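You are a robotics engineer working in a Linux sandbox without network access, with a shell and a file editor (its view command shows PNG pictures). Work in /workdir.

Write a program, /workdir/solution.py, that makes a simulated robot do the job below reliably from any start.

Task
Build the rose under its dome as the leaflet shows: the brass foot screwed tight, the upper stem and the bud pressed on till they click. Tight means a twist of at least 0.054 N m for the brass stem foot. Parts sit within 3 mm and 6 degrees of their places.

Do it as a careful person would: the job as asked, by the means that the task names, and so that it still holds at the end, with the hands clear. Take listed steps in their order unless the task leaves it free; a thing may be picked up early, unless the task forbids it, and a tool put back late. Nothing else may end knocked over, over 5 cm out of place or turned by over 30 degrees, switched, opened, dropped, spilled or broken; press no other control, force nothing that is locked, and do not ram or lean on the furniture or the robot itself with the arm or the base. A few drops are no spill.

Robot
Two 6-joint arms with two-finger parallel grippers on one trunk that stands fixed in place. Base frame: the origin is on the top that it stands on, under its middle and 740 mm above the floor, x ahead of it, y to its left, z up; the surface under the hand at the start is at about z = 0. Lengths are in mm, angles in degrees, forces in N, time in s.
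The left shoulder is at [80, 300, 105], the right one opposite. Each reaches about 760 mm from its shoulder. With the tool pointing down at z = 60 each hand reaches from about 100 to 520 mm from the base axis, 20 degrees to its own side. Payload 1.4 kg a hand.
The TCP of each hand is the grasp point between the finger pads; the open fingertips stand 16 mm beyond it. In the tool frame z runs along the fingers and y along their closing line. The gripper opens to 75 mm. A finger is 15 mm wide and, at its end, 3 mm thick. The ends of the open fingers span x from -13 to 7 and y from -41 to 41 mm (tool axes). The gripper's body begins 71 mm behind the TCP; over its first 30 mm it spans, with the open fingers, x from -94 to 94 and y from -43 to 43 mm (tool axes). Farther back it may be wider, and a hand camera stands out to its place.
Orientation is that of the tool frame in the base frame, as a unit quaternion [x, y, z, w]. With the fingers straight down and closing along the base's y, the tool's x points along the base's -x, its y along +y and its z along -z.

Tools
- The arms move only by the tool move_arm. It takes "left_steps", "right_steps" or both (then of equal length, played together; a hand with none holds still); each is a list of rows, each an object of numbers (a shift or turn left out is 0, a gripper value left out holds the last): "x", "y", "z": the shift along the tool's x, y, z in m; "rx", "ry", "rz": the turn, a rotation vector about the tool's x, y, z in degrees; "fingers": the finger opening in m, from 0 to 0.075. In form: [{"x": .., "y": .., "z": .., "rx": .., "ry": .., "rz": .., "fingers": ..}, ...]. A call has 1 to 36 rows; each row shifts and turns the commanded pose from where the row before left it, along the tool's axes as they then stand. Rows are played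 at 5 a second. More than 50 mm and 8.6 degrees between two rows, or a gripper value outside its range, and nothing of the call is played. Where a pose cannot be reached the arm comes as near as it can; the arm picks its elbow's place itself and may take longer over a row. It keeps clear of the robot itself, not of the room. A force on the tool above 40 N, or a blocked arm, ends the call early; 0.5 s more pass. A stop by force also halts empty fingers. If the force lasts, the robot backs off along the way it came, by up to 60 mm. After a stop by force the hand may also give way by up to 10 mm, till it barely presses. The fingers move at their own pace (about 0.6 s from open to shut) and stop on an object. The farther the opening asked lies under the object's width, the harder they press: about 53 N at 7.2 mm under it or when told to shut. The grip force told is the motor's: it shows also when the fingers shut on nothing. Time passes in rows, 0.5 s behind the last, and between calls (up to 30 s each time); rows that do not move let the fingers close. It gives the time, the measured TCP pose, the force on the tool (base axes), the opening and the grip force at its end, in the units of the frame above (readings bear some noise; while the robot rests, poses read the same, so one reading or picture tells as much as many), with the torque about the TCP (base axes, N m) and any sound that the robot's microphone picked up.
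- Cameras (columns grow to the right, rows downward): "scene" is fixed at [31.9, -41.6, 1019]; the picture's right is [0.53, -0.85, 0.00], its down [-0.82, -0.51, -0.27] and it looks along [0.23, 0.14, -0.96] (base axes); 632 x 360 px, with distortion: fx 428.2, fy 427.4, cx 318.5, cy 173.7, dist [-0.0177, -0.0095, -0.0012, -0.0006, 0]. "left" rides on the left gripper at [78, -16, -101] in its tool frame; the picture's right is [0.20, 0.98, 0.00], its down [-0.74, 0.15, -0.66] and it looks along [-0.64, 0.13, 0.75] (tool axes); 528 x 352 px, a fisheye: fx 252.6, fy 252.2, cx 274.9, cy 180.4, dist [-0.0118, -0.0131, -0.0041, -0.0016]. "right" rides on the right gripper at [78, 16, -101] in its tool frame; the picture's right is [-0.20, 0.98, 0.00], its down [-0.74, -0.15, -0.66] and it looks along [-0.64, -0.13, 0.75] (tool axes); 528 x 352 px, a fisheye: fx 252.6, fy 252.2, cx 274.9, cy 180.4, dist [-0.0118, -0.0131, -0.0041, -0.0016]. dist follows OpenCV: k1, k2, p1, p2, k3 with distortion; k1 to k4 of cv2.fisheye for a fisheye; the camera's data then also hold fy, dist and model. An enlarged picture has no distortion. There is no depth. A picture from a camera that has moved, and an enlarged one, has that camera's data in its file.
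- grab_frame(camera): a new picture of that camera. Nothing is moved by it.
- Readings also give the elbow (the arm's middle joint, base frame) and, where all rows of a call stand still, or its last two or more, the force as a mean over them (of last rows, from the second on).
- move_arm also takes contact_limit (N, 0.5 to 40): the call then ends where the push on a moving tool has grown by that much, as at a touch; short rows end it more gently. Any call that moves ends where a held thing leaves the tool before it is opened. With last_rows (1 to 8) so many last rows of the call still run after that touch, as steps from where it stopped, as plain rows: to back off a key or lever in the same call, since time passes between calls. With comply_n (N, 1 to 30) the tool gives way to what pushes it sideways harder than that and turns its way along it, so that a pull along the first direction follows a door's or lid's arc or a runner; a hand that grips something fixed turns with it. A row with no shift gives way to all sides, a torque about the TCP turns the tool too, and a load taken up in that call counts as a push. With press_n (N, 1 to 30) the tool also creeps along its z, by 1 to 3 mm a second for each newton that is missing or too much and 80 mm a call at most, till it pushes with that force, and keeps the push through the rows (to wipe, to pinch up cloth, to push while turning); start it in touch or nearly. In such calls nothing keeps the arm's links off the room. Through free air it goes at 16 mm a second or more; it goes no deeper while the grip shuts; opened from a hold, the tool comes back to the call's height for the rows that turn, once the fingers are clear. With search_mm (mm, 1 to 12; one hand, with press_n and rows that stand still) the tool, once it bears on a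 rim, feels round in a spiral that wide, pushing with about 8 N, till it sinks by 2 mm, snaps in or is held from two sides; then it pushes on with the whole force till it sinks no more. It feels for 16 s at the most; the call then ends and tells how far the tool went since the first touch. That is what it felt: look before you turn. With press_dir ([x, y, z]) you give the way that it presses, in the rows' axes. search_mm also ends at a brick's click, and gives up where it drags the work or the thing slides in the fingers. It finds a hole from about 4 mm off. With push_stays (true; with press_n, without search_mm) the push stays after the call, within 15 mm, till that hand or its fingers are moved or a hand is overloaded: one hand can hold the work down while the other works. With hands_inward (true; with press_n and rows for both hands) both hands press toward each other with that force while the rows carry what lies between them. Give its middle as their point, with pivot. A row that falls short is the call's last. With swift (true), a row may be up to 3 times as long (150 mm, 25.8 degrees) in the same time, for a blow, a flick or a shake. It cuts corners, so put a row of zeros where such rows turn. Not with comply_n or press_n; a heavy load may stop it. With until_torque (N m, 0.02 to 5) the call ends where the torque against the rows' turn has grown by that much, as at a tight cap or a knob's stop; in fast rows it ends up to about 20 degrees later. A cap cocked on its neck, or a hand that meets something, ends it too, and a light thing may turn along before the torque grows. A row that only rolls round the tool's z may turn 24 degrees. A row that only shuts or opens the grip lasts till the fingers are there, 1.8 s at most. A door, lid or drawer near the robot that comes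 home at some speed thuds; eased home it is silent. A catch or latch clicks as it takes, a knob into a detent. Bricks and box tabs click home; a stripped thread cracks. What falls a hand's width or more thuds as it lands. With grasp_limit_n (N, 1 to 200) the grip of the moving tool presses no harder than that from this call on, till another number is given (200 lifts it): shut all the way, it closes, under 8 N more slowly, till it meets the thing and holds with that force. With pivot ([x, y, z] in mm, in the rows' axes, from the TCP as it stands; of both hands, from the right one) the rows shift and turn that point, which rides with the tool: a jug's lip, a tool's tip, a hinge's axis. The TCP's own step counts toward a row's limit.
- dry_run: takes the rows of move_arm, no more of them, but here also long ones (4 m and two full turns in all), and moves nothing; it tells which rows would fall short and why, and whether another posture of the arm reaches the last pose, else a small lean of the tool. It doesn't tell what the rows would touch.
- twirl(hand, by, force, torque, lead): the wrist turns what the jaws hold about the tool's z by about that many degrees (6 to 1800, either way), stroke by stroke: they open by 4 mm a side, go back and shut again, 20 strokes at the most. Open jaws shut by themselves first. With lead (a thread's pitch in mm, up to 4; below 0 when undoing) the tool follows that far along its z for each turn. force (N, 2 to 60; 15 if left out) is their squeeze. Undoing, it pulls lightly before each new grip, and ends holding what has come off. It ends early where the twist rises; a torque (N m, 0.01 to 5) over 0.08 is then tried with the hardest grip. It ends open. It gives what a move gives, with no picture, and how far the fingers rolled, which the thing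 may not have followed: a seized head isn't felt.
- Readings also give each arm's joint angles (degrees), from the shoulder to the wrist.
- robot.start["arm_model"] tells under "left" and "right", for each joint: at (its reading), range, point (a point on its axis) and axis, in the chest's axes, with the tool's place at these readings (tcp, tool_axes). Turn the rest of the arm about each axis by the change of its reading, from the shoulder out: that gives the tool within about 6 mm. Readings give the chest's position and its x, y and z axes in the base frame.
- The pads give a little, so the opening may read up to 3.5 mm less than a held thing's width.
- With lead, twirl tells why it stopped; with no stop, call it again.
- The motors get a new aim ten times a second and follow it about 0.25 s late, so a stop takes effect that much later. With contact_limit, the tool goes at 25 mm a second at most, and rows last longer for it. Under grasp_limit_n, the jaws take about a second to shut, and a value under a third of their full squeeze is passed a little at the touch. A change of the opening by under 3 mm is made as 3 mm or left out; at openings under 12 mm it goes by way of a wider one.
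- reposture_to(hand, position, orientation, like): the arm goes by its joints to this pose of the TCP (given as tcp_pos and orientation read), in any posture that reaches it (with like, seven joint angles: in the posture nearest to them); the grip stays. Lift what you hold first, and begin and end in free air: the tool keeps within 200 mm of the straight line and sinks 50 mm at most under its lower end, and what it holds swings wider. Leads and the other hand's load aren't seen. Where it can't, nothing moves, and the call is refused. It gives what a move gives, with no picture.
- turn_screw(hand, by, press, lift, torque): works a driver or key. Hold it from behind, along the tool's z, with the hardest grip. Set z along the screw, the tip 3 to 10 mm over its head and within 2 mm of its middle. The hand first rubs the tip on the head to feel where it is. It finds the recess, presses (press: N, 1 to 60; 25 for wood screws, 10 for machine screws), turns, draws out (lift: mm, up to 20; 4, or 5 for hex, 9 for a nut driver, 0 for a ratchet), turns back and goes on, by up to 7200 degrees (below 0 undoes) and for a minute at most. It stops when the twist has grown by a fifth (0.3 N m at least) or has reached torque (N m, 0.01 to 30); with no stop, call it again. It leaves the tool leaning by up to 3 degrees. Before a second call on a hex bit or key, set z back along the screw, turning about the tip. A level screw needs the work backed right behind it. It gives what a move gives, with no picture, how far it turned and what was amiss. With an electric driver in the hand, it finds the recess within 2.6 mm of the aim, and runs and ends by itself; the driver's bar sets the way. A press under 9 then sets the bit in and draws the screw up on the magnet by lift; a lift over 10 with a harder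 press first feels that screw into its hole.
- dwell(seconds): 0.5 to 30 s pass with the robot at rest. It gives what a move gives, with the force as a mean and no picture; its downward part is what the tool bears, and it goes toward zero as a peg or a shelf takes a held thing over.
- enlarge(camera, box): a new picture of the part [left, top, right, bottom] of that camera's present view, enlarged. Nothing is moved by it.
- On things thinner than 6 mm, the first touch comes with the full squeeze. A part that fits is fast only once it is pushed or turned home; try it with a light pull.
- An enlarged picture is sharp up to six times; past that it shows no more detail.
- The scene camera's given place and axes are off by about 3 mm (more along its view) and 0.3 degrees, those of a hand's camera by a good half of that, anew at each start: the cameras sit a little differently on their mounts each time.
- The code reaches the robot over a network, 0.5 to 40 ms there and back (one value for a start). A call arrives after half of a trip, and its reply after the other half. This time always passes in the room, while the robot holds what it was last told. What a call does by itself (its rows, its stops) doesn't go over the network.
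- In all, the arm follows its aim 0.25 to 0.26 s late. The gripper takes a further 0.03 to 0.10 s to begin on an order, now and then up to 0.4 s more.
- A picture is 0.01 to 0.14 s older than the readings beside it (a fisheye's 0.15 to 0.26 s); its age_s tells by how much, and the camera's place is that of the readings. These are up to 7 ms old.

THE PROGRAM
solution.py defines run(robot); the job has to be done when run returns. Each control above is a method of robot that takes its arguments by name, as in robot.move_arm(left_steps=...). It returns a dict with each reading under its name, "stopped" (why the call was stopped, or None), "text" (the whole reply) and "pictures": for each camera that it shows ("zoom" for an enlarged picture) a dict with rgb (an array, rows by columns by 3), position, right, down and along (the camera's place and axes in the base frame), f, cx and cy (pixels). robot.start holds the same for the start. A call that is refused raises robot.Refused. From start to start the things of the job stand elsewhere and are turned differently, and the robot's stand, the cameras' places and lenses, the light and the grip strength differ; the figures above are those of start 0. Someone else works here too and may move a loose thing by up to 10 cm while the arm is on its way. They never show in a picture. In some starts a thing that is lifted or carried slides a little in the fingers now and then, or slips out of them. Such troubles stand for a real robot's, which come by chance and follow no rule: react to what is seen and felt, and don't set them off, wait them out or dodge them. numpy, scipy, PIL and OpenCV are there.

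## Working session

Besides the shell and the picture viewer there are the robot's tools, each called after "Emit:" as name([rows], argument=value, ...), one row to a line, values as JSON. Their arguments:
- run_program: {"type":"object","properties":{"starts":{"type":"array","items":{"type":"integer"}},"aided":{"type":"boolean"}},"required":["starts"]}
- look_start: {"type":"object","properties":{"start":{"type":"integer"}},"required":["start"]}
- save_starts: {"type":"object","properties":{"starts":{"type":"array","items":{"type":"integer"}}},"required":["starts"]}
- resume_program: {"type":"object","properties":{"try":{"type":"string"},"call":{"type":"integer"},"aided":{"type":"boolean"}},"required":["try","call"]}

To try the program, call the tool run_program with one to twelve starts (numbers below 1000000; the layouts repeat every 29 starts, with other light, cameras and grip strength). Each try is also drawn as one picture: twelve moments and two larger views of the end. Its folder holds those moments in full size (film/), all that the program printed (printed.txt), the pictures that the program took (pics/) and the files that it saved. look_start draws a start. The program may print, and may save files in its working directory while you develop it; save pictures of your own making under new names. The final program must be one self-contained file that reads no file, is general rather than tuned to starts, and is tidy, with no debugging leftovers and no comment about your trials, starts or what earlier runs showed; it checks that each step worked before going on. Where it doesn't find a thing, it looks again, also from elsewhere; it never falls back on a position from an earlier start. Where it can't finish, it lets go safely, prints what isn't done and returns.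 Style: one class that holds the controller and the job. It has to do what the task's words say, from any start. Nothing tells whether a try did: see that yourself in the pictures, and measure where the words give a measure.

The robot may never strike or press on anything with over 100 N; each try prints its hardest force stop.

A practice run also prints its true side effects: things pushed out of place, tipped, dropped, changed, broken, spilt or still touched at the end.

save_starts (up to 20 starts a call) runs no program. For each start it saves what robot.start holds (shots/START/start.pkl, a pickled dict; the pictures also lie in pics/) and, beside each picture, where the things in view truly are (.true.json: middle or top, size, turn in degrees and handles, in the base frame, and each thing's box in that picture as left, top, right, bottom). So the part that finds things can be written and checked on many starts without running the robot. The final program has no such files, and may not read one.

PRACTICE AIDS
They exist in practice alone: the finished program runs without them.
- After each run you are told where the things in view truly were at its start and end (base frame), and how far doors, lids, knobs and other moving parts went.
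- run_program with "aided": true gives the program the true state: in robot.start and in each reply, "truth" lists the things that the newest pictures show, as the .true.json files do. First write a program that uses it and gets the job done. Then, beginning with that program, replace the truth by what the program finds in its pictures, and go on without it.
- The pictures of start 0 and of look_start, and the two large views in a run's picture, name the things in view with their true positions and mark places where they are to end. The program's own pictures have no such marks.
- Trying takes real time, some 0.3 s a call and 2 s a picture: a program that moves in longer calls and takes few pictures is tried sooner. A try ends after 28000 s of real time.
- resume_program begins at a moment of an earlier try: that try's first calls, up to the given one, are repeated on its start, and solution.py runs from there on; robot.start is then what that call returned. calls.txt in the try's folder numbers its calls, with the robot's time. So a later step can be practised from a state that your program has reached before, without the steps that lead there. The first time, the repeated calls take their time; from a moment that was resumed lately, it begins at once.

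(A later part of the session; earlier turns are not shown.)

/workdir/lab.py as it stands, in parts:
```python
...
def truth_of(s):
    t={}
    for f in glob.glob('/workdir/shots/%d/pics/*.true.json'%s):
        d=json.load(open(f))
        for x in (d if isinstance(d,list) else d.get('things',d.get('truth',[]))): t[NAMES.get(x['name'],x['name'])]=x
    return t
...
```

```bash
cd /workdir && cat dev.py build.py lab.py x11.py
```

```text
# ======== development only ========
import pickle, time, sys, traceback, os
np.set_printoptions(precision=2, suppress=True, linewidth=220)
NAMES = {'round plinth':'plinth','moss ring':'moss','brass stem foot':'foot','leaf trio':'leaf','upper stem':'stem','petal cup':'cup','inner bud':'bud','clear dome':'dome'}
LOG = open('dev.log','w'); COUNT=[0,0]; CALLS=[]
def note(self,*a,level=1):
    s='%3d %5.0f '%(COUNT[0],self.readings.get('clock',0))+' '.join('%.2f'%x if isinstance(x,(float,np.floating)) else str(x) for x in a)
    LOG.write((' ' if level>1 else '')+s+'\n'); LOG.flush()
    if level<1: print(s)
def show(self,view,items=(),label=''):
    im=np.clip(view.image**2*np.where(view.free>0.99,1,.6)[...,None],0,255); im=np.clip(im*min(3,150/np.percentile(im,70)),0,255).astype(np.uint8).copy()
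    for shape,T in items:
        try: _,uv,_,rim=outline(view,shape,T,3)
        except Exception: continue
        for (u,v),r in zip(uv,rim):
            if abs(u)<1e4 and abs(v)<1e4: cv2.circle(im,(int(round(u)),int(round(v))),0,(0,255,255) if r else (255,0,255),-1)
    cv2.putText(im,label,(4,im.shape[0]-8),0,.55,(255,255,0),1); COUNT[1]+=1
    cv2.imwrite('v%04d_%03d_%s.jpg'%(COUNT[0],COUNT[1],label.split(' ')[0]),im[...,::-1],[1,88])
RoseBuilder.note=note; RoseBuilder.show=show
_call=RoseBuilder.call
def call(self,tool,**k):
    COUNT[0]+=1; r=_call(self,tool,**k)
    if 'truth' in r or 'truth' in self.readings:
        self.truth={**getattr(self,'truth',{}),**{NAMES.get(t['name'],t['name']):t for t in r.get('truth',[])}}
    extra=[l for l in r['text'].split('\n') if l and l.split(':')[0] not in self.readings and not l.startswith(('clock','chest','truth','left joints','right joints')) and 'times; it has' not in l]
    if extra and tool not in('grab_frame','enlarge'): self.note('TEXT',tool,' | '.join(extra)[:400])
    return r
RoseBuilder.call=call
_take=RoseBuilder.take
def take(self,*a,**k):
    v=_take(self,*a,**k); v.call=COUNT[0]; v.tool=self.tool(v.hand); v.opening=self.opening(v.hand)
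    pickle.dump(dict({a:b for a,b in vars(v).items() if a not in('image','free','edges','paints')},things=dict(self.things),held=dict(self.held),built=list(self.built),board=self.board,truth=getattr(self,'truth',None),errors=self.errors[v.hand]),open('view%04d.pk'%COUNT[0],'wb'))
    return v
RoseBuilder.take=take
def checkpoint(self,name):
    st={a:b for a,b in vars(self).items() if a!='robot'}; pickle.dump((COUNT[0],st),open('cp_%s.pk'%name,'wb')); self.note('checkpoint',name,COUNT[0])
RoseBuilder.checkpoint=checkpoint
def restore(robot,path):
    n,st=pickle.load(open(path,'rb')); pm,pv=RoseBuilder.picture_mount,RoseBuilder.__dict__['picture_view']
    RoseBuilder.picture_mount=RoseBuilder.picture_view=lambda *a:None
    b=RoseBuilder(SimpleNamespace(start={**st['readings'],'pictures':dict(left=0,right=0)})); RoseBuilder.picture_mount,RoseBuilder.picture_view=pm,pv
    vars(b).update(st); b.robot=robot; COUNT[0]=n; return b
def true_things(self):
    out={}
    for n,t in self.truth.items():
        c=np.array(t['centre'],float)
        if n in PARTS: out[n]=pose(None,[c[0],c[1],round(t['foot_top_z'][0]/9)*9.]) if t['tilt']<45 else None
        if n=='rose dome board': self.board=pose(turn(2,t['yaw']+90),[c[0],c[1],0])
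        if n=='rose dome leaflet': self.leaflet=leaflet_pose(pose(turn(2,t['yaw']+90),[c[0]-96,c[1],0]))
    return out
RoseBuilder.true_things=true_things
MOVES=[]
_follow=RoseBuilder.follow
def follow(self,hand,path,*a,**k):
    dirs=self.lead(hand,path)[1]; q0=self.links(hand); r=_follow(self,hand,path,*a,**k)
    J=jacobian(hand,self.read[hand]); tq=J[:3].T@np.array(self.readings[hand+'_ft_force'])*.057296+J[3:].T@np.array(self.readings[hand+'_moment'])
    MOVES.append(dict(hand=hand,call=COUNT[0],goal=self.as_read(hand,np.array(path[-1])),q0=q0,links=self.links(hand),read=self.read[hand],aim=self.aim[hand],dirs=dirs,tq=tq,n=len(path),bias=self.biased[hand],drag=self.drag[hand],kw=k,held=self.held[hand] and self.held[hand][0]))
    pickle.dump(MOVES,open('moves.pk','wb')); return r
RoseBuilder.follow=follow
def tr(b,*ns): return ' '.join('%s %s z%s yaw %s tilt %s;'%(n,b.truth[n]['centre'],b.truth[n]['foot_top_z'],b.truth[n]['yaw'],b.truth[n]['tilt']) for n in ns)
def fresh(b):
    n=RoseBuilder.picture_mount,RoseBuilder.__dict__['picture_view']; RoseBuilder.picture_mount=RoseBuilder.picture_view=lambda *a:None
    c=RoseBuilder(SimpleNamespace(start={**b.readings,'pictures':dict(left=0,right=0)})); RoseBuilder.picture_mount,RoseBuilder.picture_view=n
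    b.drag,b.doubt=c.drag,c.doubt
    for h in HANDS: b.anchor(h)
def warm(b,h,n=8):
    for k in range(n): b.follow(h,np.linspace(b.joints(h),b.joints(h)+(-1)**k*np.array([1,-1,-1,1,1,1.]),3)[1:])
    print(b.drag[h].T)
import glob,sys,re
def source(final=False):
    s=''.join(open(f).read() for f in sorted(glob.glob('/workdir/src/*.py')))
    return '\n'.join(l for l in s.split('\n') if not l.endswith('# dev')) if final else s+open('/workdir/dev.py').read()
if __name__=='__main__':
    a=sys.argv[1] if len(sys.argv)>1 else ''
    s=source(a=='final')
    if a.endswith('.py'): s+='\n'+open(a).read()
    compile(s,'solution.py','exec'); open('/workdir/solution.py','w').write(s); print(len(s.split('\n')),'lines')
# offline helpers: the program's source plus loaders for saved views
import sys,os,json,glob,builtins
sys.path.insert(0,'/workdir'); import build
_src=build.source().replace("open('dev.log','w')","open('/workdir/tmp/dev.log','w')"); exec(compile(_src,'solution','exec'))
from PIL import Image
def rundir(n,s=None): return sorted(glob.glob('/workdir/runs/%03d_start%s'%(n,'*' if s is None else s)))[0]
def views(d,kind=None,calls=None):
    out=[]; pics=[(f,json.load(open(f))) for f in sorted(glob.glob(d+'/pics/*.json')) if 'true' not in f and not os.path.basename(f).startswith('000')]
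    for f in sorted(glob.glob(d+'/view*.pk')):
        v=pickle.load(open(f,'rb'))
        while pics:
            pf,c=pics.pop(0)
            if abs(c['f']-v['f'])<1e-6 and abs(c['cx']-v['centre'][0])<1e-6: break
        if kind and (v['dist'] is None)!=(kind=='zoom') or calls is not None and v['call'] not in calls: continue
        c['rgb']=np.array(Image.open(pf.replace('.json','.png')).convert('RGB')); w=RoseBuilder.picture_view(c,v['pose']); vars(w).update(v); w.rgb=c['rgb']; w.file=pf
        mask_fingers(w,w.tool,w.opening); out.append(w)
    return out
def overlay(view,items=(),sc=1,gain=True):
    im=view.image**2 if not hasattr(view,'rgb') else view.rgb.astype(float); im=np.clip(im*(min(3,150/np.percentile(im,70)) if gain else 1),0,255).astype(np.uint8); im=cv2.resize(im,None,fx=sc,fy=sc,interpolation=cv2.INTER_CUBIC)
    for shape,T in items:
        _,uv,_,rim=outline(view,shape,T,3/sc**.5)
        for (u,v),r in zip((uv+.5)*sc-.5,rim):
            if abs(u)<1e4 and abs(v)<1e4: cv2.circle(im,(int(round(u)),int(round(v))),0,(0,255,255) if r else (255,0,255),-1)
    return im
def tile(ims,cols,w,out='/workdir/tmp/m1.png',labels=None):
    ims=[cv2.resize(i,(w,int(w*i.shape[0]/i.shape[1])),interpolation=cv2.INTER_AREA) for i in ims]; ims=[np.dstack([i]*3) if i.ndim==2 else i for i in ims]; H=max(i.shape[0] for i in ims); M=np.zeros((H*-(-len(ims)//cols),w*cols,3),np.uint8)
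    for k,i in enumerate(ims):
        i=i.astype(np.uint8).copy()
        if labels: cv2.putText(i,str(labels[k]),(3,14),0,.5,(255,255,0),1)
        M[k//cols*H:k//cols*H+i.shape[0],k%cols*w:(k%cols+1)*w]=i
    Image.fromarray(M).save(out)
def tagged(n,name):
    d=rundir(n); tags=pickle.load(open(d+'/tags.pk','rb')); return [v for v in views(d,'zoom') if tags.get(v.call)==name]
def triangulate(vs,px):
    A=np.zeros((3,3));b=np.zeros(3)
    for v,p in zip(vs,px):
        if p is None: continue
        d=v.pose[:3,:3]@unit(np.r_[(np.array(p)-v.centre)/v.f,1]); P=np.eye(3)-np.outer(d,d); A+=P; b+=P@v.pose[:3,3]
    return np.linalg.solve(A,b)
def rectify(v,T,R,h0,h1,sc=10,top=None,step=5):
    e=apply(inverse(T),v.pose[:3,3]); side=unit(np.cross([0,0,1],e))
    r,h=np.meshgrid(np.arange(-R,R,1/sc),np.arange(h1,h0,-1/sc))
    P=r[...,None]*side+h[...,None]*UP if top is None else np.dstack([r,h,0*r+top])
    im=sample(overlay(v),project(v,P@T[:3,:3].T+T[:3,3])).copy(); g=im.copy()
    for x in range(-int(R)//step*step,int(R)+1,step): cv2.line(g,(int((x+R)*sc),0),(int((x+R)*sc),9999),(255,255,255),1); cv2.putText(im,str(x),(int((x+R)*sc),30),0,.4,(255,255,0),1)
    for y in range(int(h0)//step*step,int(h1)+1,step): cv2.line(g,(0,int((h1-y)*sc)),(9999,int((h1-y)*sc)),(255,255,255),1); cv2.putText(im,str(y),(0,int((h1-y)*sc)),0,.4,(255,255,0),1)
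    return cv2.addWeighted(im,.75,g,.25,0)
def joint(vs,Ts,mk,par,free,widths=(4,3,2,1.5,1,1,.8),spread=None):
    """per-view poses (prior: the given ones) + shape parameters"""
    par=dict(par); Ts=list(Ts); P=[T.copy() for T in Ts]; n=len(vs); p0=dict(par)
    for w in widths:
        sh=solid(mk(par)); H=np.zeros((6*n+len(free),)*2); g=np.zeros(len(H)); qs=[]
        for i,v in enumerate(vs):
            T=Ts[i]; mid=apply(T,[0,0,sh.middle]); pts,px,ac,rim=outline(v,sh,T,2); s=visible(v,px); pts,px,ac=pts[s],px[s],ac[s]
            sl=np.stack([((project(v,pts+.01*e)-px)*ac).sum(1)/.01 for e in np.eye(3)],1); J=np.zeros((len(px),len(H))); J[:,6*i:6*i+6]=np.c_[sl,np.radians(np.cross(pts-mid,sl))]
            loc=apply(inverse(T),pts); rh=np.c_[np.hypot(loc[:,0],loc[:,1]),loc[:,2]]; pr=sh.profile; d=np.diff(pr,axis=0)
            t=np.clip(((rh[:,None]-pr[:-1])*d).sum(-1)/((d*d).sum(-1)+1e-9),0,1); k=norm(pr[:-1]+t[...,None]*d-rh[:,None]).argmin(1); t=t[np.arange(len(k)),k][:,None]
            for j,f in enumerate(free):
                dp=(np.array(mk({**par,f:par[f]+.01}),float)-pr)/.01; m=dp[k]*(1-t)+dp[k+1]*t
                J[:,6*n+j]=((np.c_[unit(loc[:,:2])*m[:,:1],m[:,1]]@T[:3,:3].T)*sl).sum(1)
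            off,st=edges_near(v.image,px,ac,int(2.5*w+2)); m=st*np.exp(-.5*(off/w)**2); tot=m.sum(1); wt=tot/(tot+.15)*np.minimum(tot,1)/(1.5*max(w,1))**2
            H+=J.T@(J*wt[:,None]); g+=J.T@(wt*(m*off).sum(1)/(tot+1e-9)); F=inverse(covariance(1,1,.5) if spread is None else spread); qs.append(m.max(1).mean())
            H[6*i:6*i+6,6*i:6*i+6]+=F*4; g[6*i:6*i+6]+=4*F@np.r_[apply(P[i],[0,0,sh.middle])-mid,rotvec(P[i][:3,:3]@T[:3,:3].T)]
        for j,f in enumerate(free): H[6*n+j,6*n+j]+=1; g[6*n+j]+=p0[f]-par[f]
        x=np.linalg.solve(H,g); c=np.array([0,0,sh.middle])
        for i in range(n):
            R=rotation(x[6*i+3:6*i+6])@Ts[i][:3,:3]; Ts[i]=pose(R,apply(Ts[i],c)+x[6*i:6*i+3]-R@c)
        for j,f in enumerate(free): par[f]+=x[6*n+j]
        M=axis_pose(np.mean([T[:3,2] for T in Ts],0),np.mean([T[:3,3] for T in Ts],0)); P=[pose(swing(T[:3,2],M[:3,2])@T[:3,:3],M[:3,3]) for T in Ts]
    print('q',np.array(qs),' '.join('%s=%.2f'%(f,par[f]) for f in free)); print('mean',M[:3,3],M[:3,2],'scatter',np.std([T[:3,3] for T in Ts],0))
    return Ts,par

S39=(29,31,32,33,35,36,37,39,40,41,42,43)
def tagged39(s,name):
    d=rundir(39,s); tags=pickle.load(open(d+'/tags.pk','rb')); return [v for v in views(d,'zoom',[c for c,t in tags.items() if t==name])]
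def load39(s,far=False):
    """builder with the new calibration + all views re-posed"""
    d=rundir(39,s); f=d+'/cp_cal.pk'; b=restore(None,f if os.path.exists(f) and not far else d+'/cp_far.pk'); tags=pickle.load(open(d+'/tags.pk','rb'))
    r=pickle.load(open('/workdir/shots/%d/start.pkl'%(s-29),'rb')); keep=b.readings; b.readings=r; b.first={h:b.joint_readings(h) for h in HANDS}; b.readings=keep
    for g in pickle.load(open('/workdir/tmp/G.pk','rb')):
        if g[0]==s: b.mount[g[1]]=g[2]
    b.calibrate(); vs=views(d)
    for v in vs:
        v.tag=tags.get(v.call); v.pose=b.camera(v.hand,v.links,b.errors[v.hand]); v.tool=b.tool(v.hand,v.links+b.deviation(v.hand,v.links,b.errors[v.hand]))
        v.free[:]=0; v.free[3:-3,3:-3]=1; mask_fingers(v,v.tool,v.opening)
    b.glances=[v for v in vs if v.dist is not None]; b.truth0=b.glances[-1].truth
    return b,vs
def get39(s):
    st,vs=pickle.load(open('/workdir/tmp/s%d.pk'%s,'rb')); b=RoseBuilder.__new__(RoseBuilder); vars(b).update(st)
    for v in vs: v.image=cv2.GaussianBlur(np.sqrt(v.rgb.astype(np.float32)),(0,0),.8); v.free=v.free.astype(np.float32); v.paints=None
    return b,vs
def truth_of(s):
    t={}
    for f in glob.glob('/workdir/shots/%d/pics/*.true.json'%s):
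        d=json.load(open(f))
        for x in (d if isinstance(d,list) else d.get('things',d.get('truth',[]))): t[NAMES.get(x['name'],x['name'])]=x
    return t
def mock(s):
    """builder on a saved start, things from the truth, arms at HOME"""
    b=RoseBuilder(SimpleNamespace(start=pickle.load(open('/workdir/shots/%d/start.pkl'%s,'rb')))); b.truth=truth_of(s); b.true_things(); b.explored=True
    for n,t in b.truth.items():
        if n in PARTS:
            c=np.array(t['centre'],float); R=turn(2,t['yaw'])@turn(1,t['tilt']); b.things[n]=pose(R,c-R@[0,0,PARTS[n].middle])
    for h in HANDS: b.read[h]=HOME.copy(); b.readings[h+'_grip_width']=30
    return b
def run(robot):
    b=RoseBuilder(robot); b.truth={NAMES.get(t['name'],t['name']):t for t in robot.start['truth']}; tags={}
    try:
        for h in HANDS: b.retract(h)
        for h in HANDS:
            b.lookout(h)
            for w in (75,10):
                b.grip(h,w); b.take(h,apply(b.tool(h),[0,0,4]),52); tags[COUNT[0]]='finger%d'%w
            b.grip(h,30); b.overlook(h); b.study_plinth(h,2,(280,380)); b.lookout(h); b.glance(h)
        b.note(len(b.sightings),b.things['plinth'][:3,3], b.truth['plinth']['centre'],level=0); b.checkpoint('far')
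        tt=b.true_things(); tt.pop('plinth')
        for n,T in tt.items():
            b.things[n]=T if T is not None else pose(None,np.array(b.truth[n]['centre'])-[0,0,20])
        b.explored=True
        for h in HANDS:
            b.study_plinth(h,3,(160,230))
            for n in tt:
                c=np.array(b.truth[n]['centre'],float)
                if (c[1]>0)==(h=='left'):
                    b.look_at(h,c,(280,340) if n=='dome' else (170,230),(20,50) if n=='dome' else (50,85)); b.take(h,c,130 if n=='dome' else 60); tags[COUNT[0]]=n
            b.lookout(h)
        b.note(b.things['plinth'][:3,3], b.truth['plinth']['centre'],level=0)
        b.checkpoint('cal')
    except Exception: traceback.print_exc(file=sys.stdout)
    pickle.dump(tags,open('tags.pk','wb'))
```

```bash
cd /workdir && cat > tmp/lay.py <<'E'
exec(open('/workdir/lab.py').read())
for s in range(15):
    t=truth_of(s)
    print(s,' '.join('%s(%d,%d,%d t%d y%d)'%(n,*t[n]['centre'],t[n]['tilt'],t[n]['yaw']) for n in ['plinth',*ORDER] if n in t))
E
python tmp/lay.py; cat x10.py; cat x9.py; cat x8.py
```

```text
0 plinth(214,5,32 t0 y-9) moss(219,240,15 t0 y-91) foot(359,42,16 t99 y-19) leaf(254,365,16 t0 y70) stem(305,-162,18 t86 y19) cup(332,130,23 t0 y-9) bud(426,236,29 t0 y8) dome(360,-33,100 t0 y-91)
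1 plinth(310,-64,32 t0 y-93) moss(302,46,15 t0 y77) foot(268,-148,16 t99 y163) leaf(275,237,16 t0 y135) stem(171,-264,8 t86 y-102) cup(403,82,23 t3 y143) bud(377,316,20 t0 y-95) dome(405,-204,100 t0 y-93)
2 plinth(290,72,32 t0 y90) moss(317,198,15 t0 y24) leaf(342,292,16 t0 y-113) cup(411,194,23 t0 y-121) bud(291,427,20 t0 y55) dome(413,-80,100 t0 y-89)
3 plinth(274,12,32 t0 y-87) moss(221,144,15 t0 y-87) foot(376,-17,16 t99 y-25) leaf(252,292,16 t0 y117) stem(239,-234,18 t86 y-18) cup(305,141,23 t0 y29) bud(407,165,29 t0 y-147) dome(365,-128,100 t0 y-17)
4 plinth(310,-50,32 t0 y-90) moss(265,85,15 t0 y-90) foot(291,-136,16 t99 y97) leaf(304,196,16 t0 y-71) stem(180,-62,8 t86 y-160) cup(397,73,23 t2 y-45) bud(474,150,29 t0 y80) dome(412,-185,100 t0 y-90)
5 plinth(295,-66,32 t0 y-87) moss(263,60,15 t0 y-51) foot(397,-87,16 t97 y63) leaf(256,160,16 t0 y-67) stem(177,9,10 t115 y135) cup(388,85,23 t0 y-134) bud(350,223,29 t0 y-33) dome(402,-194,100 t0 y-88)
6 plinth(262,-93,32 t0 y-180) moss(279,51,15 t0 y114) foot(294,-180,16 t99 y27) leaf(239,285,7 t7 y168) stem(206,-233,18 t86 y104) cup(404,99,23 t0 y105) bud(196,65,29 t0 y-87) dome(402,-142,100 t0 y168)
7 plinth(310,-50,32 t0 y-90) moss(265,85,15 t0 y-90) foot(406,-16,16 t97 y-67) leaf(485,159,8 t29 y-87) stem(177,-176,8 t86 y-65) cup(361,61,23 t0 y-176) bud(381,254,29 t0 y97) dome(345,-199,100 t0 y18)
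8 plinth(262,-2,32 t0 y-88) moss(214,132,15 t0 y-88) leaf(331,242,17 t5 y-23) stem(150,-213,10 t112 y146) cup(324,135,23 t0 y-88) bud(408,156,29 t0 y-83) dome(357,-149,100 t0 y44)
9 plinth(310,50,32 t0 y-90) moss(269,157,15 t0 y-178) foot(292,-71,16 t97 y132) leaf(240,292,16 t0 y-165) stem(234,-138,17 t86 y-164) cup(416,207,23 t0 y75) bud(334,282,29 t0 y-89) dome(412,-85,100 t0 y-90)
10 plinth(295,51,32 t0 y-88) moss(266,206,15 t0 y152) foot(308,-72,16 t99 y-141) leaf(387,440,7 t0 y70) stem(240,-197,18 t86 y165) cup(384,166,23 t0 y-171) bud(290,387,20 t0 y-93) dome(401,-81,100 t0 y-88)
11 plinth(394,18,32 t0 y-101) moss(278,149,15 t0 y-97) foot(278,16,16 t99 y-127) leaf(383,233,16 t0 y-7) stem(192,-128,18 t86 y-25) cup(369,154,23 t2 y-5) bud(473,179,29 t0 y63) dome(391,-138,100 t0 y-97)
12 plinth(305,-32,32 t0 y-91) moss(262,103,15 t0 y-91) foot(417,-76,16 t97 y-16) leaf(314,212,16 t0 y-148) stem(186,-215,11 t81 y109) cup(372,102,23 t0 y-91) bud(409,340,20 t180 y13) dome(405,-169,100 t0 y-91)
13 plinth(319,-140,32 t0 y-97) moss(264,-1,15 t0 y-93) foot(314,-254,16 t99 y-90) leaf(356,182,9 t6 y-87) stem(221,-175,18 t86 y107) cup(401,-23,23 t0 y81) bud(405,91,29 t0 y-93) dome(398,-287,100 t0 y-94)
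14 plinth(260,50,32 t0 y-90) moss(215,185,15 t0 y-90) foot(286,-95,16 t97 y126) leaf(271,288,16 t0 y64) stem(274,-175,17 t86 y112) cup(290,167,23 t0 y83) bud(357,348,29 t0 y-149) dome(362,-85,100 t0 y-90)
def run(robot):
    b=restore(robot,'/workdir/runs/027_start9/cp_leaf.pk'); h='left'
    try:
        b.slide(h,pose(turn(1,-20)@DOWNWARD,[300,200,220]),20,learn=False); a=b.aim[h].copy()
        for key,val,n in (('y',.00014,5),('y',.00006,5),('y',.00004,5),('rz',.14,3),('rz',.04,5),('rz',.014,8),('rz',.004,16)):
            b.anchor(h,a); b.call('move_arm',left_steps=[{key:.002 if key=='y' else 1}]*6+[{}]*2); T=forward(h,b.read[h])
            for k in range(n): r=b.call('move_arm',left_steps=[{key:val}]*36)
            D=inverse(T)@forward(h,b.read[h]); print(key,val,'expected',val*36*n,D[:3,3],rotvec(D[:3,:3]))
    except Exception: traceback.print_exc(file=sys.stdout)
def lower(b,h,spun,till=.8,stop=9):
        z=b.offset(h)[2]; st=0
        for k in range(26):
            a=np.radians(137.5*st); aside=(st>1)*min(.3*st,1.2)*np.array([np.cos(a),np.sin(a)])
            last,z=z,b.step_down(h,spun,min(2.5,z-till+1),push=min(st,2),aside=aside)
            if z<till or st>=stop: break
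            st=0 if last-z>.7 else st+1
def watch(b,h,o):
    n,G=b.held[h]; T=b.tool(h)@G; v=b.take(o,apply(T,[0,0,70]),115)
    f=locate(v,PARTS[n],[T],covariance(6,4,2),10); b.show(v,[(PARTS[n],f.pose)],'dome %.2f'%f.quality); b.held[h]=n,inverse(b.tool(h))@f.pose
    b.measure_plinth(o); print('watch %.2f'%f.quality,f.pose[:3,3]-T[:3,3],'offset',b.offset(h),f.pose[:3,2],tr(b,n))
def run(robot):
    b=restore(robot,'/workdir/runs/036_start9/cp_bud.pk')
    try:
        n='dome'; PARTS[n].entry=150; p=b.plan_mounting(n); h=p.hand; o=HANDS[h=='left']
        if not robot: return
        b.lookout('left',0,30)
        b.pick(h,n,p.grasp); print(b.readings[h+'_ft_force'],tr(b,n)); b.checkpoint('domeheld')
        b.go_to(h,b.tool_for(h,b.seat(n,165),p.tool))
        b.look_at(o,apply(b.seat(n),[0,0,110]),(260,330),(10,40)); b.checkpoint('over')
        for z in (160,160,100,50,20,12):
            watch(b,h,o); goal=b.tool_for(h,b.seat(n,z),p.tool); b.slide(h,goal,4); b.settle(h,goal,b.held[h][1][:3,3],(1.2,1.2,.3,1,1,.1)); print('  at',b.offset(h))
        watch(b,h,o); lower(b,h,p.tool,0,3); watch(b,h,o)
        b.let_go(h,44); b.take(o); print(tr(b,n,'plinth'))
    except Exception: traceback.print_exc(file=sys.stdout)
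def tr(b,*ns): return ' '.join('%s %s yaw %s tilt %s'%(n,b.truth[n]['centre'],b.truth[n]['yaw'],b.truth[n]['tilt']) for n in ns)
def run(robot):
    b=restore(robot,'/workdir/runs/022_start9/cp_onstud.pk'); n='foot'; h='left'
    try:
        spins=np.arange(-180,180,10.); s=b.rate(h,b.seat(n,2)@grasp_pose(n,0,spins),(0,),opening=30,load=None,ignore=[n,'moss','plinth']); print(spins[s>8])
        now=heading_of(-b.tool(h)[:3,0]); print('now',now); lo,hi=spins[s>8].min(),spins[s>8].max(); z=4.
        for k in range(13):
            T=b.circle(h,now,lo,z,0,push=3,sink=(now-lo)/360)
            lag=b.aim[h]-b.links(h)-b.biased[h]
            b.note('stroke',now-lo,'miss',b.tool(h)[:3,3]-T[:3,3],'lag',lag,'M',b.readings[h+'_moment'],'F',b.readings[h+'_ft_force'],level=0)
            G=b.held[h][1]; b.things[n]=b.tool(h)@G; b.held[h]=None; b.relax(h); b.grip(h,30)
            b.circle(h,lo,hi,z,0,stride=7); now=hi
            b.measure_plinth(h); b.things[n]=b.seat(n,z); b.measure(h,n,3); z=(inverse(b.seat(n))@b.things[n])[2,3]
            b.note('   z',(inverse(b.seat(n))@b.things[n])[:3,3],tr(b,'foot','plinth'),level=0)
            b.settle(h,b.seat(n,z)@grasp_pose(n,0,hi)); w=b.grip(h,0,12); b.held[h]=n,inverse(b.tool(h))@b.things.pop(n)
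            b.checkpoint('s%d'%k)
    except Exception: traceback.print_exc(file=sys.stdout)
```

View /workdir/start0/pics/000_scene.png

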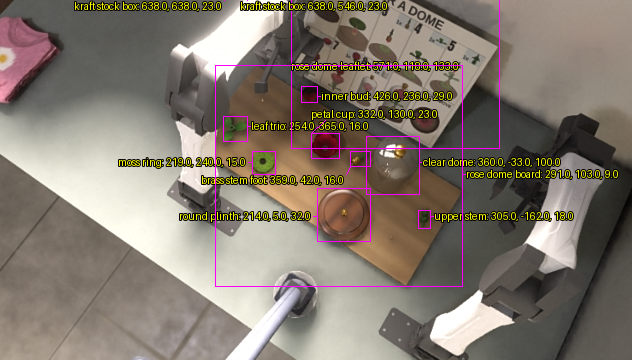

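```bash
cd /workdir && for r in 026 029 031 032 033 034 035 036; do d=$(ls -d runs/${r}_*); echo "== $d"; f=$(ls $d/*.py 2>/dev/null | head -1); [ -n "$f" ] && awk '/^def (run|lower|press|ramp)/{p=1} p' $f | tail -40 | cut -c1-260; done 2>/dev/null | head -150; ls runs/036_start9 | head -20
```

```text
== runs/026_start9
def run(robot):
    b=restore(robot,'/workdir/runs/024_start9/cp_s6.pk'); n='foot'; h='left'
    try:
        if robot: b.let_go(h,30,60)
        else: b.held[h]=None
        b.built.append(n); b.set_plinth(b.things['plinth'])
        n='leaf'; b.things[n]=pose(turn(2,76),[249,300,9]); PARTS[n].grip=(8,13.5,15,20,10); PARTS[n].tilts=(0,6,12)
        spins=np.arange(0,360,10); grasps=[(t,90+60*np.arange(6),.3*t) for t in PARTS[n].tilts]
        p=b.plan(n,grasps,(b.seat(n)@pose(turn(2,spins)),np.zeros(len(spins))),(0,34)); h=p.hand
        if not robot: return
        b.pick(h,n,p.grasp,15); b.checkpoint('leafheld'); T=b.tool(h)
        for k in range(3):
            b.call('dwell',seconds=5); b.measure_load(h); print(b.held[h][1][:3,3],b.held[h][1][:3,2],b.opening(h))
        for k in range(4):
            b.go_to(h,shifted(T,[0,60*(1-k%2),10*(1-k%2)])); b.measure_load(h); print(b.held[h][1][:3,3],b.held[h][1][:3,2],b.opening(h))
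    except Exception: traceback.print_exc(file=sys.stdout)
== runs/029_start9
def run(robot):
    b=restore(robot,'/workdir/runs/027_start9/cp_leaf.pk'); h='left'
    try:
        b.slide(h,pose(turn(1,-20)@DOWNWARD,[300,200,220]),20,learn=False); a=b.aim[h].copy(); print(a)
        center(b,h); b.anchor(h,a); center(b,h)
        for k in range(3):
            b.play(h,list(np.linspace(a,a+[0,0,0,0,0,-100],18))+list(np.linspace(a+[0,0,0,0,0,-100],a,18)))
        center(b,h); b.anchor(h,a)
        for k in range(3):
            b.play(h,list(np.linspace(a,a+[20,-10,-10,-10,20,40],18))+list(np.linspace(a+[20,-10,-10,-10,20,40],a,18)))
        center(b,h); b.anchor(h,a)
        p=b.readings[h+'_tcp_pos']
        for k in range(8): b.call('move_arm',left_steps=[dict(y=0.00004)]*36)
        print(p,b.readings[h+'_tcp_pos'])
    except Exception: traceback.print_exc(file=sys.stdout)
== runs/031_start9
def lower(b,h,spun):
        z=b.offset(h)[2]; st=0
        for k in range(26):
            a=np.radians(137.5*st); aside=(st>1)*min(.3*st,1.2)*np.array([np.cos(a),np.sin(a)])
            last,z=z,b.step_down(h,spun,min(2.5,z+1),push=min(st,2),aside=aside)
            if z<.8: break
            st=0 if last-z>.7 else st+1
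def run(robot):
    b=restore(robot,'/workdir/runs/024_start9/cp_s6.pk'); n='foot'; h='left'
    try:
        fresh(b); b.let_go(h,30,60); warm(b,h)
        b.built.append(n); b.set_plinth(b.things['plinth'])
        n='leaf'; b.things[n]=pose(turn(2,76),[249,300,9])
        spins=np.arange(0,360,10); grasps=[(t,90+60*np.arange(6),.3*t) for t in PARTS[n].tilts]
        p=b.plan(n,grasps,(b.seat(n)@pose(turn(2,spins)),np.zeros(len(spins))),(0,34)); h=p.hand
        b.pick(h,n,p.grasp); b.go_to(h,b.tool_for(h,b.seat(n,34),p.tool)); b.align(h,p.tool,25); b.checkpoint('leafover')
        lower(b,h,p.tool)
        b.measure_plinth(h,[b.measure_load(h,.5)]); print(b.offset(h),tr(b,n,'plinth'))
        b.let_go(h,24,30); b.measure(h,n,3); print((inverse(b.seat(n))@b.things[n])[:3,3],tr(b,n,'plinth')); b.built.append(n); b.checkpoint('leaf')
    except Exception: traceback.print_exc(file=sys.stdout)
== runs/032_start9
def lower(b,h,spun,till=.8):
        z=b.offset(h)[2]; st=0
        for k in range(26):
            a=np.radians(137.5*st); aside=(st>1)*min(.3*st,1.2)*np.array([np.cos(a),np.sin(a)])
            last,z=z,b.step_down(h,spun,min(2.5,z-till+1),push=min(st,2),aside=aside)
            if z<till: break
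            st=0 if last-z>.7 else st+1
def run(robot):
    b=restore(robot,'/workdir/runs/031_start9/cp_leafover.pk'); n='leaf'; h='left'
    try:
        spun=b.tool(h)
        lower(b,h,spun,5)
        b.held[h]=None; b.relax(h); b.grip(h,19,8); b.slide(h,shifted(b.tool(h),8*UP),2); b.grip(h,30);  b.slide(h,shifted(b.tool(h),25*UP),5); b.things[n]=b.seat(n)
        b.measure(h,n,3); print((inverse(b.seat(n))@b.things[n])[:3,3],tr(b,n,'plinth')); b.built.append(n); b.set_plinth(b.things['plinth']); b.checkpoint('leaf')
        n='stem'
        p=b.plan_standing(n)
        if not p: p=b.plan_turning(n); b.move_part(n,p); b.measure(p.hand,n); b.checkpoint('turned'); p=b.plan_standing(n)
        b.lookout(HANDS[p.hand=='left'],0,30); warm(b,p.hand) if p.hand=='right' else 0
        b.move_part(n,p); b.things[n]=pose(None,p.target[:3,3]*[1,1,0]+9*UP); b.measure(p.hand,n); print(tr(b,n)); b.checkpoint('stood')
    except Exception: traceback.print_exc(file=sys.stdout)
== runs/033_start9
def lower(b,h,spun,till=.8,stop=9):
        z=b.offset(h)[2]; st=0
        for k in range(26):
            a=np.radians(137.5*st); aside=(st>1)*min(.3*st,1.2)*np.array([np.cos(a),np.sin(a)])
            last,z=z,b.step_down(h,spun,min(2.5,z-till+1),push=min(st,2),aside=aside)
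            if z<till or st>=stop: break
            st=0 if last-z>.7 else st+1
def run(robot):
    b=restore(robot,'/workdir/runs/032_start9/cp_stood.pk'); n='stem'
    try:
        b.things[n]=pose(None,b.things[n][:3,3])
        p=b.plan_mounting(n); h=p.hand
        b.pick(h,n,p.grasp); b.go_to(h,b.tool_for(h,b.seat(n,24),p.tool)); b.align(h,p.tool,14); b.checkpoint('over')
        lower(b,h,p.tool,.5,2); print(tr(b,n)); b.checkpoint('onpin')
        for push in (4,8,12,16,20,25,30):
            b.step_down(h,p.tool,.3,push=push); b.take(h); print(tr(b,n,'plinth'),b.joints(h))
        b.relax(h)
        b.measure_plinth(h,[b.measure_load(h,.5)]); print(b.offset(h))
        b.let_go(h,32); b.measure(h,n,3); print((inverse(b.seat(n))@b.things[n])[:3,3],tr(b,n,'plinth')); b.built.append(n); b.set_plinth(b.things['plinth']); b.checkpoint('stem')
    except Exception: traceback.print_exc(file=sys.stdout)
== runs/034_start9
def lower(b,h,spun,till=.8,stop=9):
        z=b.offset(h)[2]; st=0
        for k in range(26):
            a=np.radians(137.5*st); aside=(st>1)*min(.3*st,1.2)*np.array([np.cos(a),np.sin(a)])
            last,z=z,b.step_down(h,spun,min(2.5,z-till+1),push=min(st,2),aside=aside)
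            if z<till or st>=stop: break
            st=0 if last-z>.7 else st+1
HUB=part('hub',[(3.7,0),(7,0),(7,5.8),(3.7,5.8),(3.7,0)])
def hub(b,h,T,reach=6):
    v=b.take(h,apply(T,[0,0,5]),22); f=locate(v,HUB,[T],covariance(reach,1.5,1),reach); b.show(v,[(HUB,f.pose)],'hub %.2f'%f.quality); print('hub',f.quality,f.pose[:3,3]); return f.pose
def run(robot):
    b=restore(robot,'/workdir/runs/033_start9/cp_stem.pk'); n='cup'
    try:
        b.lookout('right',0,30)
        p=b.plan_mounting(n); h=p.hand; G=p.grasp
        b.grip(h,75); b.look_at(h,apply(b.things[n],[0,0,10]),(140,170),(58,80)); b.measure(h,n); b.things[n]=hub(b,h,pose(None,b.things[n][:3,3])); T=b.things[n]=pose(None,b.things[n][:3,3])
        b.go_to(h,shifted(T@G,35*UP)); b.measure(h,n); hub(b,h,T); b.things[n]=T
        b.slide(h,shifted(T@G,10*UP),5); b.settle(h,T@G,weights=(1.2,1.2,1,.5,.5,.15)); b.measure(h,n); hub(b,h,T); b.things[n]=T
        w=b.grip(h,0,6); print('w',w,b.readings[h+'_gripper_force'],tr(b,n)); b.measure(h,n); hub(b,h,T); b.things[n]=T
        b.held[h]=n,inverse(b.tool(h))@b.things.pop(n); print(b.held[h][1])
        b.slide(h,shifted(b.tool(h),30*UP),5); b.measure_load(h); print(b.held[h][1],tr(b,n)); hub(b,h,b.tool(h)@b.held[h][1]); b.checkpoint('cupheld')
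    except Exception: traceback.print_exc(file=sys.stdout)
== runs/035_start9
def lower(b,h,spun,till=.8,stop=9):
        z=b.offset(h)[2]; st=0
        for k in range(26):
            a=np.radians(137.5*st); aside=(st>1)*min(.3*st,1.2)*np.array([np.cos(a),np.sin(a)])
            last,z=z,b.step_down(h,spun,min(2.5,z-till+1),push=min(st,2),aside=aside)
            if z<till or st>=stop: break
            st=0 if last-z>.7 else st+1
def run(robot):
    b=restore(robot,'/workdir/runs/034_start9/cp_cupheld.pk'); n='cup'; h='left'
    try:
        G=b.held[h][1].copy(); G[:3,3]=[7.9,-.4,29.2]; G[:3,:3]=swing(G[:3,2],[-.31,0,-.95])@G[:3,:3]; b.held[h]=n,G
        spins=np.arange(0,360,10); P=b.seat(n)@pose(turn(2,spins))@inverse(G); s=b.rate(h,P,(0,30),opening=75,load=None); spun=P[s.argmax()]
        b.go_to(h,b.tool_for(h,b.seat(n,30),spun)); b.align(h,spun,20); b.checkpoint('over')
        lower(b,h,spun,-1,4); b.measure_plinth(h,[b.measure_load(h,.5)]); print(b.offset(h),tr(b,n))
        b.let_go(h,75); b.measure(h,n,3); print((inverse(b.seat(n))@b.things[n])[:3,3],tr(b,n,'plinth')); b.built.append(n); b.set_plinth(b.things['plinth']); b.checkpoint('cup')
        n='bud'; p=b.plan_mounting(n); h=p.hand
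        b.pick(h,n,p.grasp); b.go_to(h,b.tool_for(h,b.seat(n,40),p.tool)); b.align(h,p.tool,30); b.align(h,p.tool,14); b.checkpoint('budover')
        lower(b,h,p.tool,.5,2); print(tr(b,n)); b.checkpoint('onpin')
    except Exception: traceback.print_exc(file=sys.stdout)
== runs/036_start9
def lower(b,h,spun,till=.8,stop=9):
        z=b.offset(h)[2]; st=0
        for k in range(26):
            a=np.radians(137.5*st); aside=(st>1)*min(.3*st,1.2)*np.array([np.cos(a),np.sin(a)])
            last,z=z,b.step_down(h,spun,min(2.5,z-till+1),push=min(st,2),aside=aside)
            if z<till or st>=stop: break
            st=0 if last-z>.7 else st+1
def run(robot):
    b=restore(robot,'/workdir/runs/035_start9/cp_cup.pk')
    try:
calls.txt
cp_bud.pk
cp_budover.pk
cp_onpin.pk
dev.log
film
film.png
moves.pk
pics
printed.txt
solution.py
v0526_001_bud.jpg
v0528_002_bud.jpg
v0534_003_held.jpg
v0537_004_held.jpg
v0538_005_base.jpg
v0538_006_base.jpg
v0543_007_held.jpg
v0544_008_base.jpg
v0544_009_base.jpg
```

```bash
cd /workdir && cat runs/037_start9/printed.txt | cut -c1-220 | head -60; cat runs/036_start9/printed.txt | cut -c1-200 | head -50
```

```text
581  1328 plan dome ('left', np.float64(11.5), 'tilt 53 pick 28.7 place 29.2 pen 0.0', array([312.64,  52.81,  23.98]), array([0.01, 0.  , 1.  ]))
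594  1361 gripped dome 22.70 51.60 miss [ 0.3  -0.13  1.58]
[-2.4, 3.2, -4.8] dome [408.0, -80.0, 123.0] z[30.0, 215.0] yaw -90.0 tilt 2;
watch 0.63 [-11.46   7.12  -4.03] offset [-11.87   9.49 159.11] [ 0.07 -0.03  1.  ] dome [303.0, 54.0, 275.0] z[180.0, 371.0] yaw -88.0 tilt 4;
  at [ -0.02   0.78 157.27]
watch 0.63 [-0.46  0.27 -0.01] offset [ -0.51   1.13 157.19] [ 0.01 -0.01  1.  ] dome [309.0, 48.0, 274.0] z[182.0, 365.0] yaw -88.0 tilt 1;
  at [  0.73   0.16 160.85]
watch 0.62 [ 0.05  0.07 -0.1 ] offset [  0.85   0.23 160.88] [0. 0. 1.] dome [309.0, 47.0, 277.0] z[186.0, 369.0] yaw -88.0 tilt 1;
  at [-0.    0.59 99.33]
watch 0.66 [-2.22 -3.01  4.11] offset [ -2.21  -2.42 103.39] [-0. -0.  1.] dome [310.0, 48.0, 216.0] z[125.0, 307.0] yaw -88.0 tilt 1;
  at [-0.43  0.84 49.37]
watch 0.63 [ 1.03 -0.63 -0.53] offset [-0.04  0.65 48.72] [0.01 0.01 1.  ] dome [312.0, 51.0, 162.0] z[71.0, 252.0] yaw -88.0 tilt 0;
  at [ 0.15 -1.06 19.84]
watch 0.62 [ 0.64  0.52 -0.89] offset [ 1.23 -0.69 19.9 ] [0. 0. 1.] dome [312.0, 49.0, 133.0] z[41.0, 225.0] yaw -88.0 tilt 1;
  at [ 0.16 -0.61 11.96]
watch 0.57 [-0.06  0.19  0.01] offset [-0.07 -0.43 11.64] [0. 0. 1.] dome [311.0, 49.0, 125.0] z[33.0, 217.0] yaw -88.0 tilt 1;
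655  1485   down dome push 0 [-0.3   0.41  7.26] ft [-0.2, 1.4, -0.5] w 22.40
656  1487   down dome push 0 [-0.45 -2.15  4.87] ft [1.1, 2.0, 0.3] w 22.40
657  1490   down dome push 0 [-0.52 -0.82  3.23] ft [1.8, -0.7, 1.2] w 22.40
658  1492   down dome push 0 [-0.93 -1.93  1.94] ft [-0.4, 3.1, 0.4] w 22.40
659  1495   down dome push 0 [-0.35 -2.31  1.97] ft [-0.5, 2.8, 1.7] w 22.40
660  1497   down dome push 1 [ 0.82 -1.58  1.45] ft [-1.1, 0.0, 3.1] w 22.40
661  1500   down dome push 2 [ 1.01 -2.32  1.62] ft [-2.0, -0.7, 2.4] w 22.40
662  1502   down dome push 2 [ 2.1  -1.57  2.15] ft [-0.7, 1.3, 1.1] w 22.40
watch 0.61 [-1.43 -0.79  0.51] offset [-0.08 -2.07  2.7 ] [ 0. -0.  1.] dome [313.0, 48.0, 115.0] z[24.0, 206.0] yaw -88.0 tilt 0;
dome [313.0, 49.0, 115.0] z[24.0, 205.0] yaw -87.0 tilt 0; plinth [311.0, 49.0, 32.0] z[9.0, 54.0] yaw -91.0 tilt 0;
523  1233 plan bud ('left', np.float64(13.7), 'tilt 18 pick 29.5 place 23.6 pen 0.0', array([314.48,  53.43, 126.62]), array([0.01, 0.  , 1.  ]))
532  1253 gripped bud 36.40 26.10 miss [-0.53 -0.05 -0.12]
538  1265 offset bud [-1.78  1.35 40.51] 0.60
544  1275 offset bud [-0.07  0.01 29.3 ] 0.46
546  1275 offset bud [-0.23  0.14 29.4 ] 0.49
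550  1281 offset bud [ 0.7   0.26 12.95] 0.16
554  1286 offset bud [ 0.22 -0.09 13.34] 0.35
555  1290   down bud push 0 [-0.58 -0.65 10.47] ft [0.0, -1.1, 0.4] w 36.40
556  1292   down bud push 0 [-0.02  0.23  9.16] ft [-0.5, -1.1, 1.8] w 36.40
557  1294   down bud push 0 [-0.52  0.28  7.17] ft [-3.0, 1.6, 0.7] w 36.40
558  1297   down bud push 0 [-1.08  0.98  5.84] ft [0.5, -2.3, 4.1] w 36.40
559  1300   down bud push 0 [-1.27  1.44  3.25] ft [2.4, -3.9, 2.2] w 36.40
560  1302   down bud push 0 [-1.52  1.03  2.88] ft [-2.5, 0.2, 1.4] w 36.40
561  1305   down bud push 1 [-1.26  1.03  2.81] ft [-2.5, 2.0, 1.8] w 36.40
562  1307   down bud push 2 [-1.32  0.7   2.64] ft [-3.2, 2.3, 2.4] w 36.40
bud [311.0, 49.0, 148.0] z[127.0, 168.0] yaw -128.0 tilt 0;
10 False [-0.6, 0.0, 9.6] [-1.73 -0.14  2.02] bud [311.0, 49.0, 148.0] z[127.0, 168.0] yaw -128.0 tilt 0; plinth [311.0, 49.0, 32.0] z[9.0, 54.0] yaw -91.0 tilt 0;
15 False [-0.3, 0.1, 14.8] [-0.72  1.38  1.42] bud [311.0, 49.0, 148.0] z[127.0, 168.0] yaw -128.0 tilt 0; plinth [311.0, 49.0, 32.0] z[9.0, 54.0] yaw -91.0 tilt 0;
20 True [-0.2, 0.6, 18.1] [-1.38  1.45 -0.17] bud [311.0, 49.0, 147.0] z[126.0, 167.0] yaw -128.0 tilt 0; plinth [311.0, 49.0, 32.0] z[9.0, 54.0] yaw -91.0 tilt 0;
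[-1.66  0.86  2.05]
[-1.23  0.56  2.21] bud [311.0, 49.0, 147.0] z[126.0, 167.0] yaw -128.0 tilt 0; plinth [311.0, 49.0, 32.0] z[9.0, 54.0] yaw -91.0 tilt 0;
```

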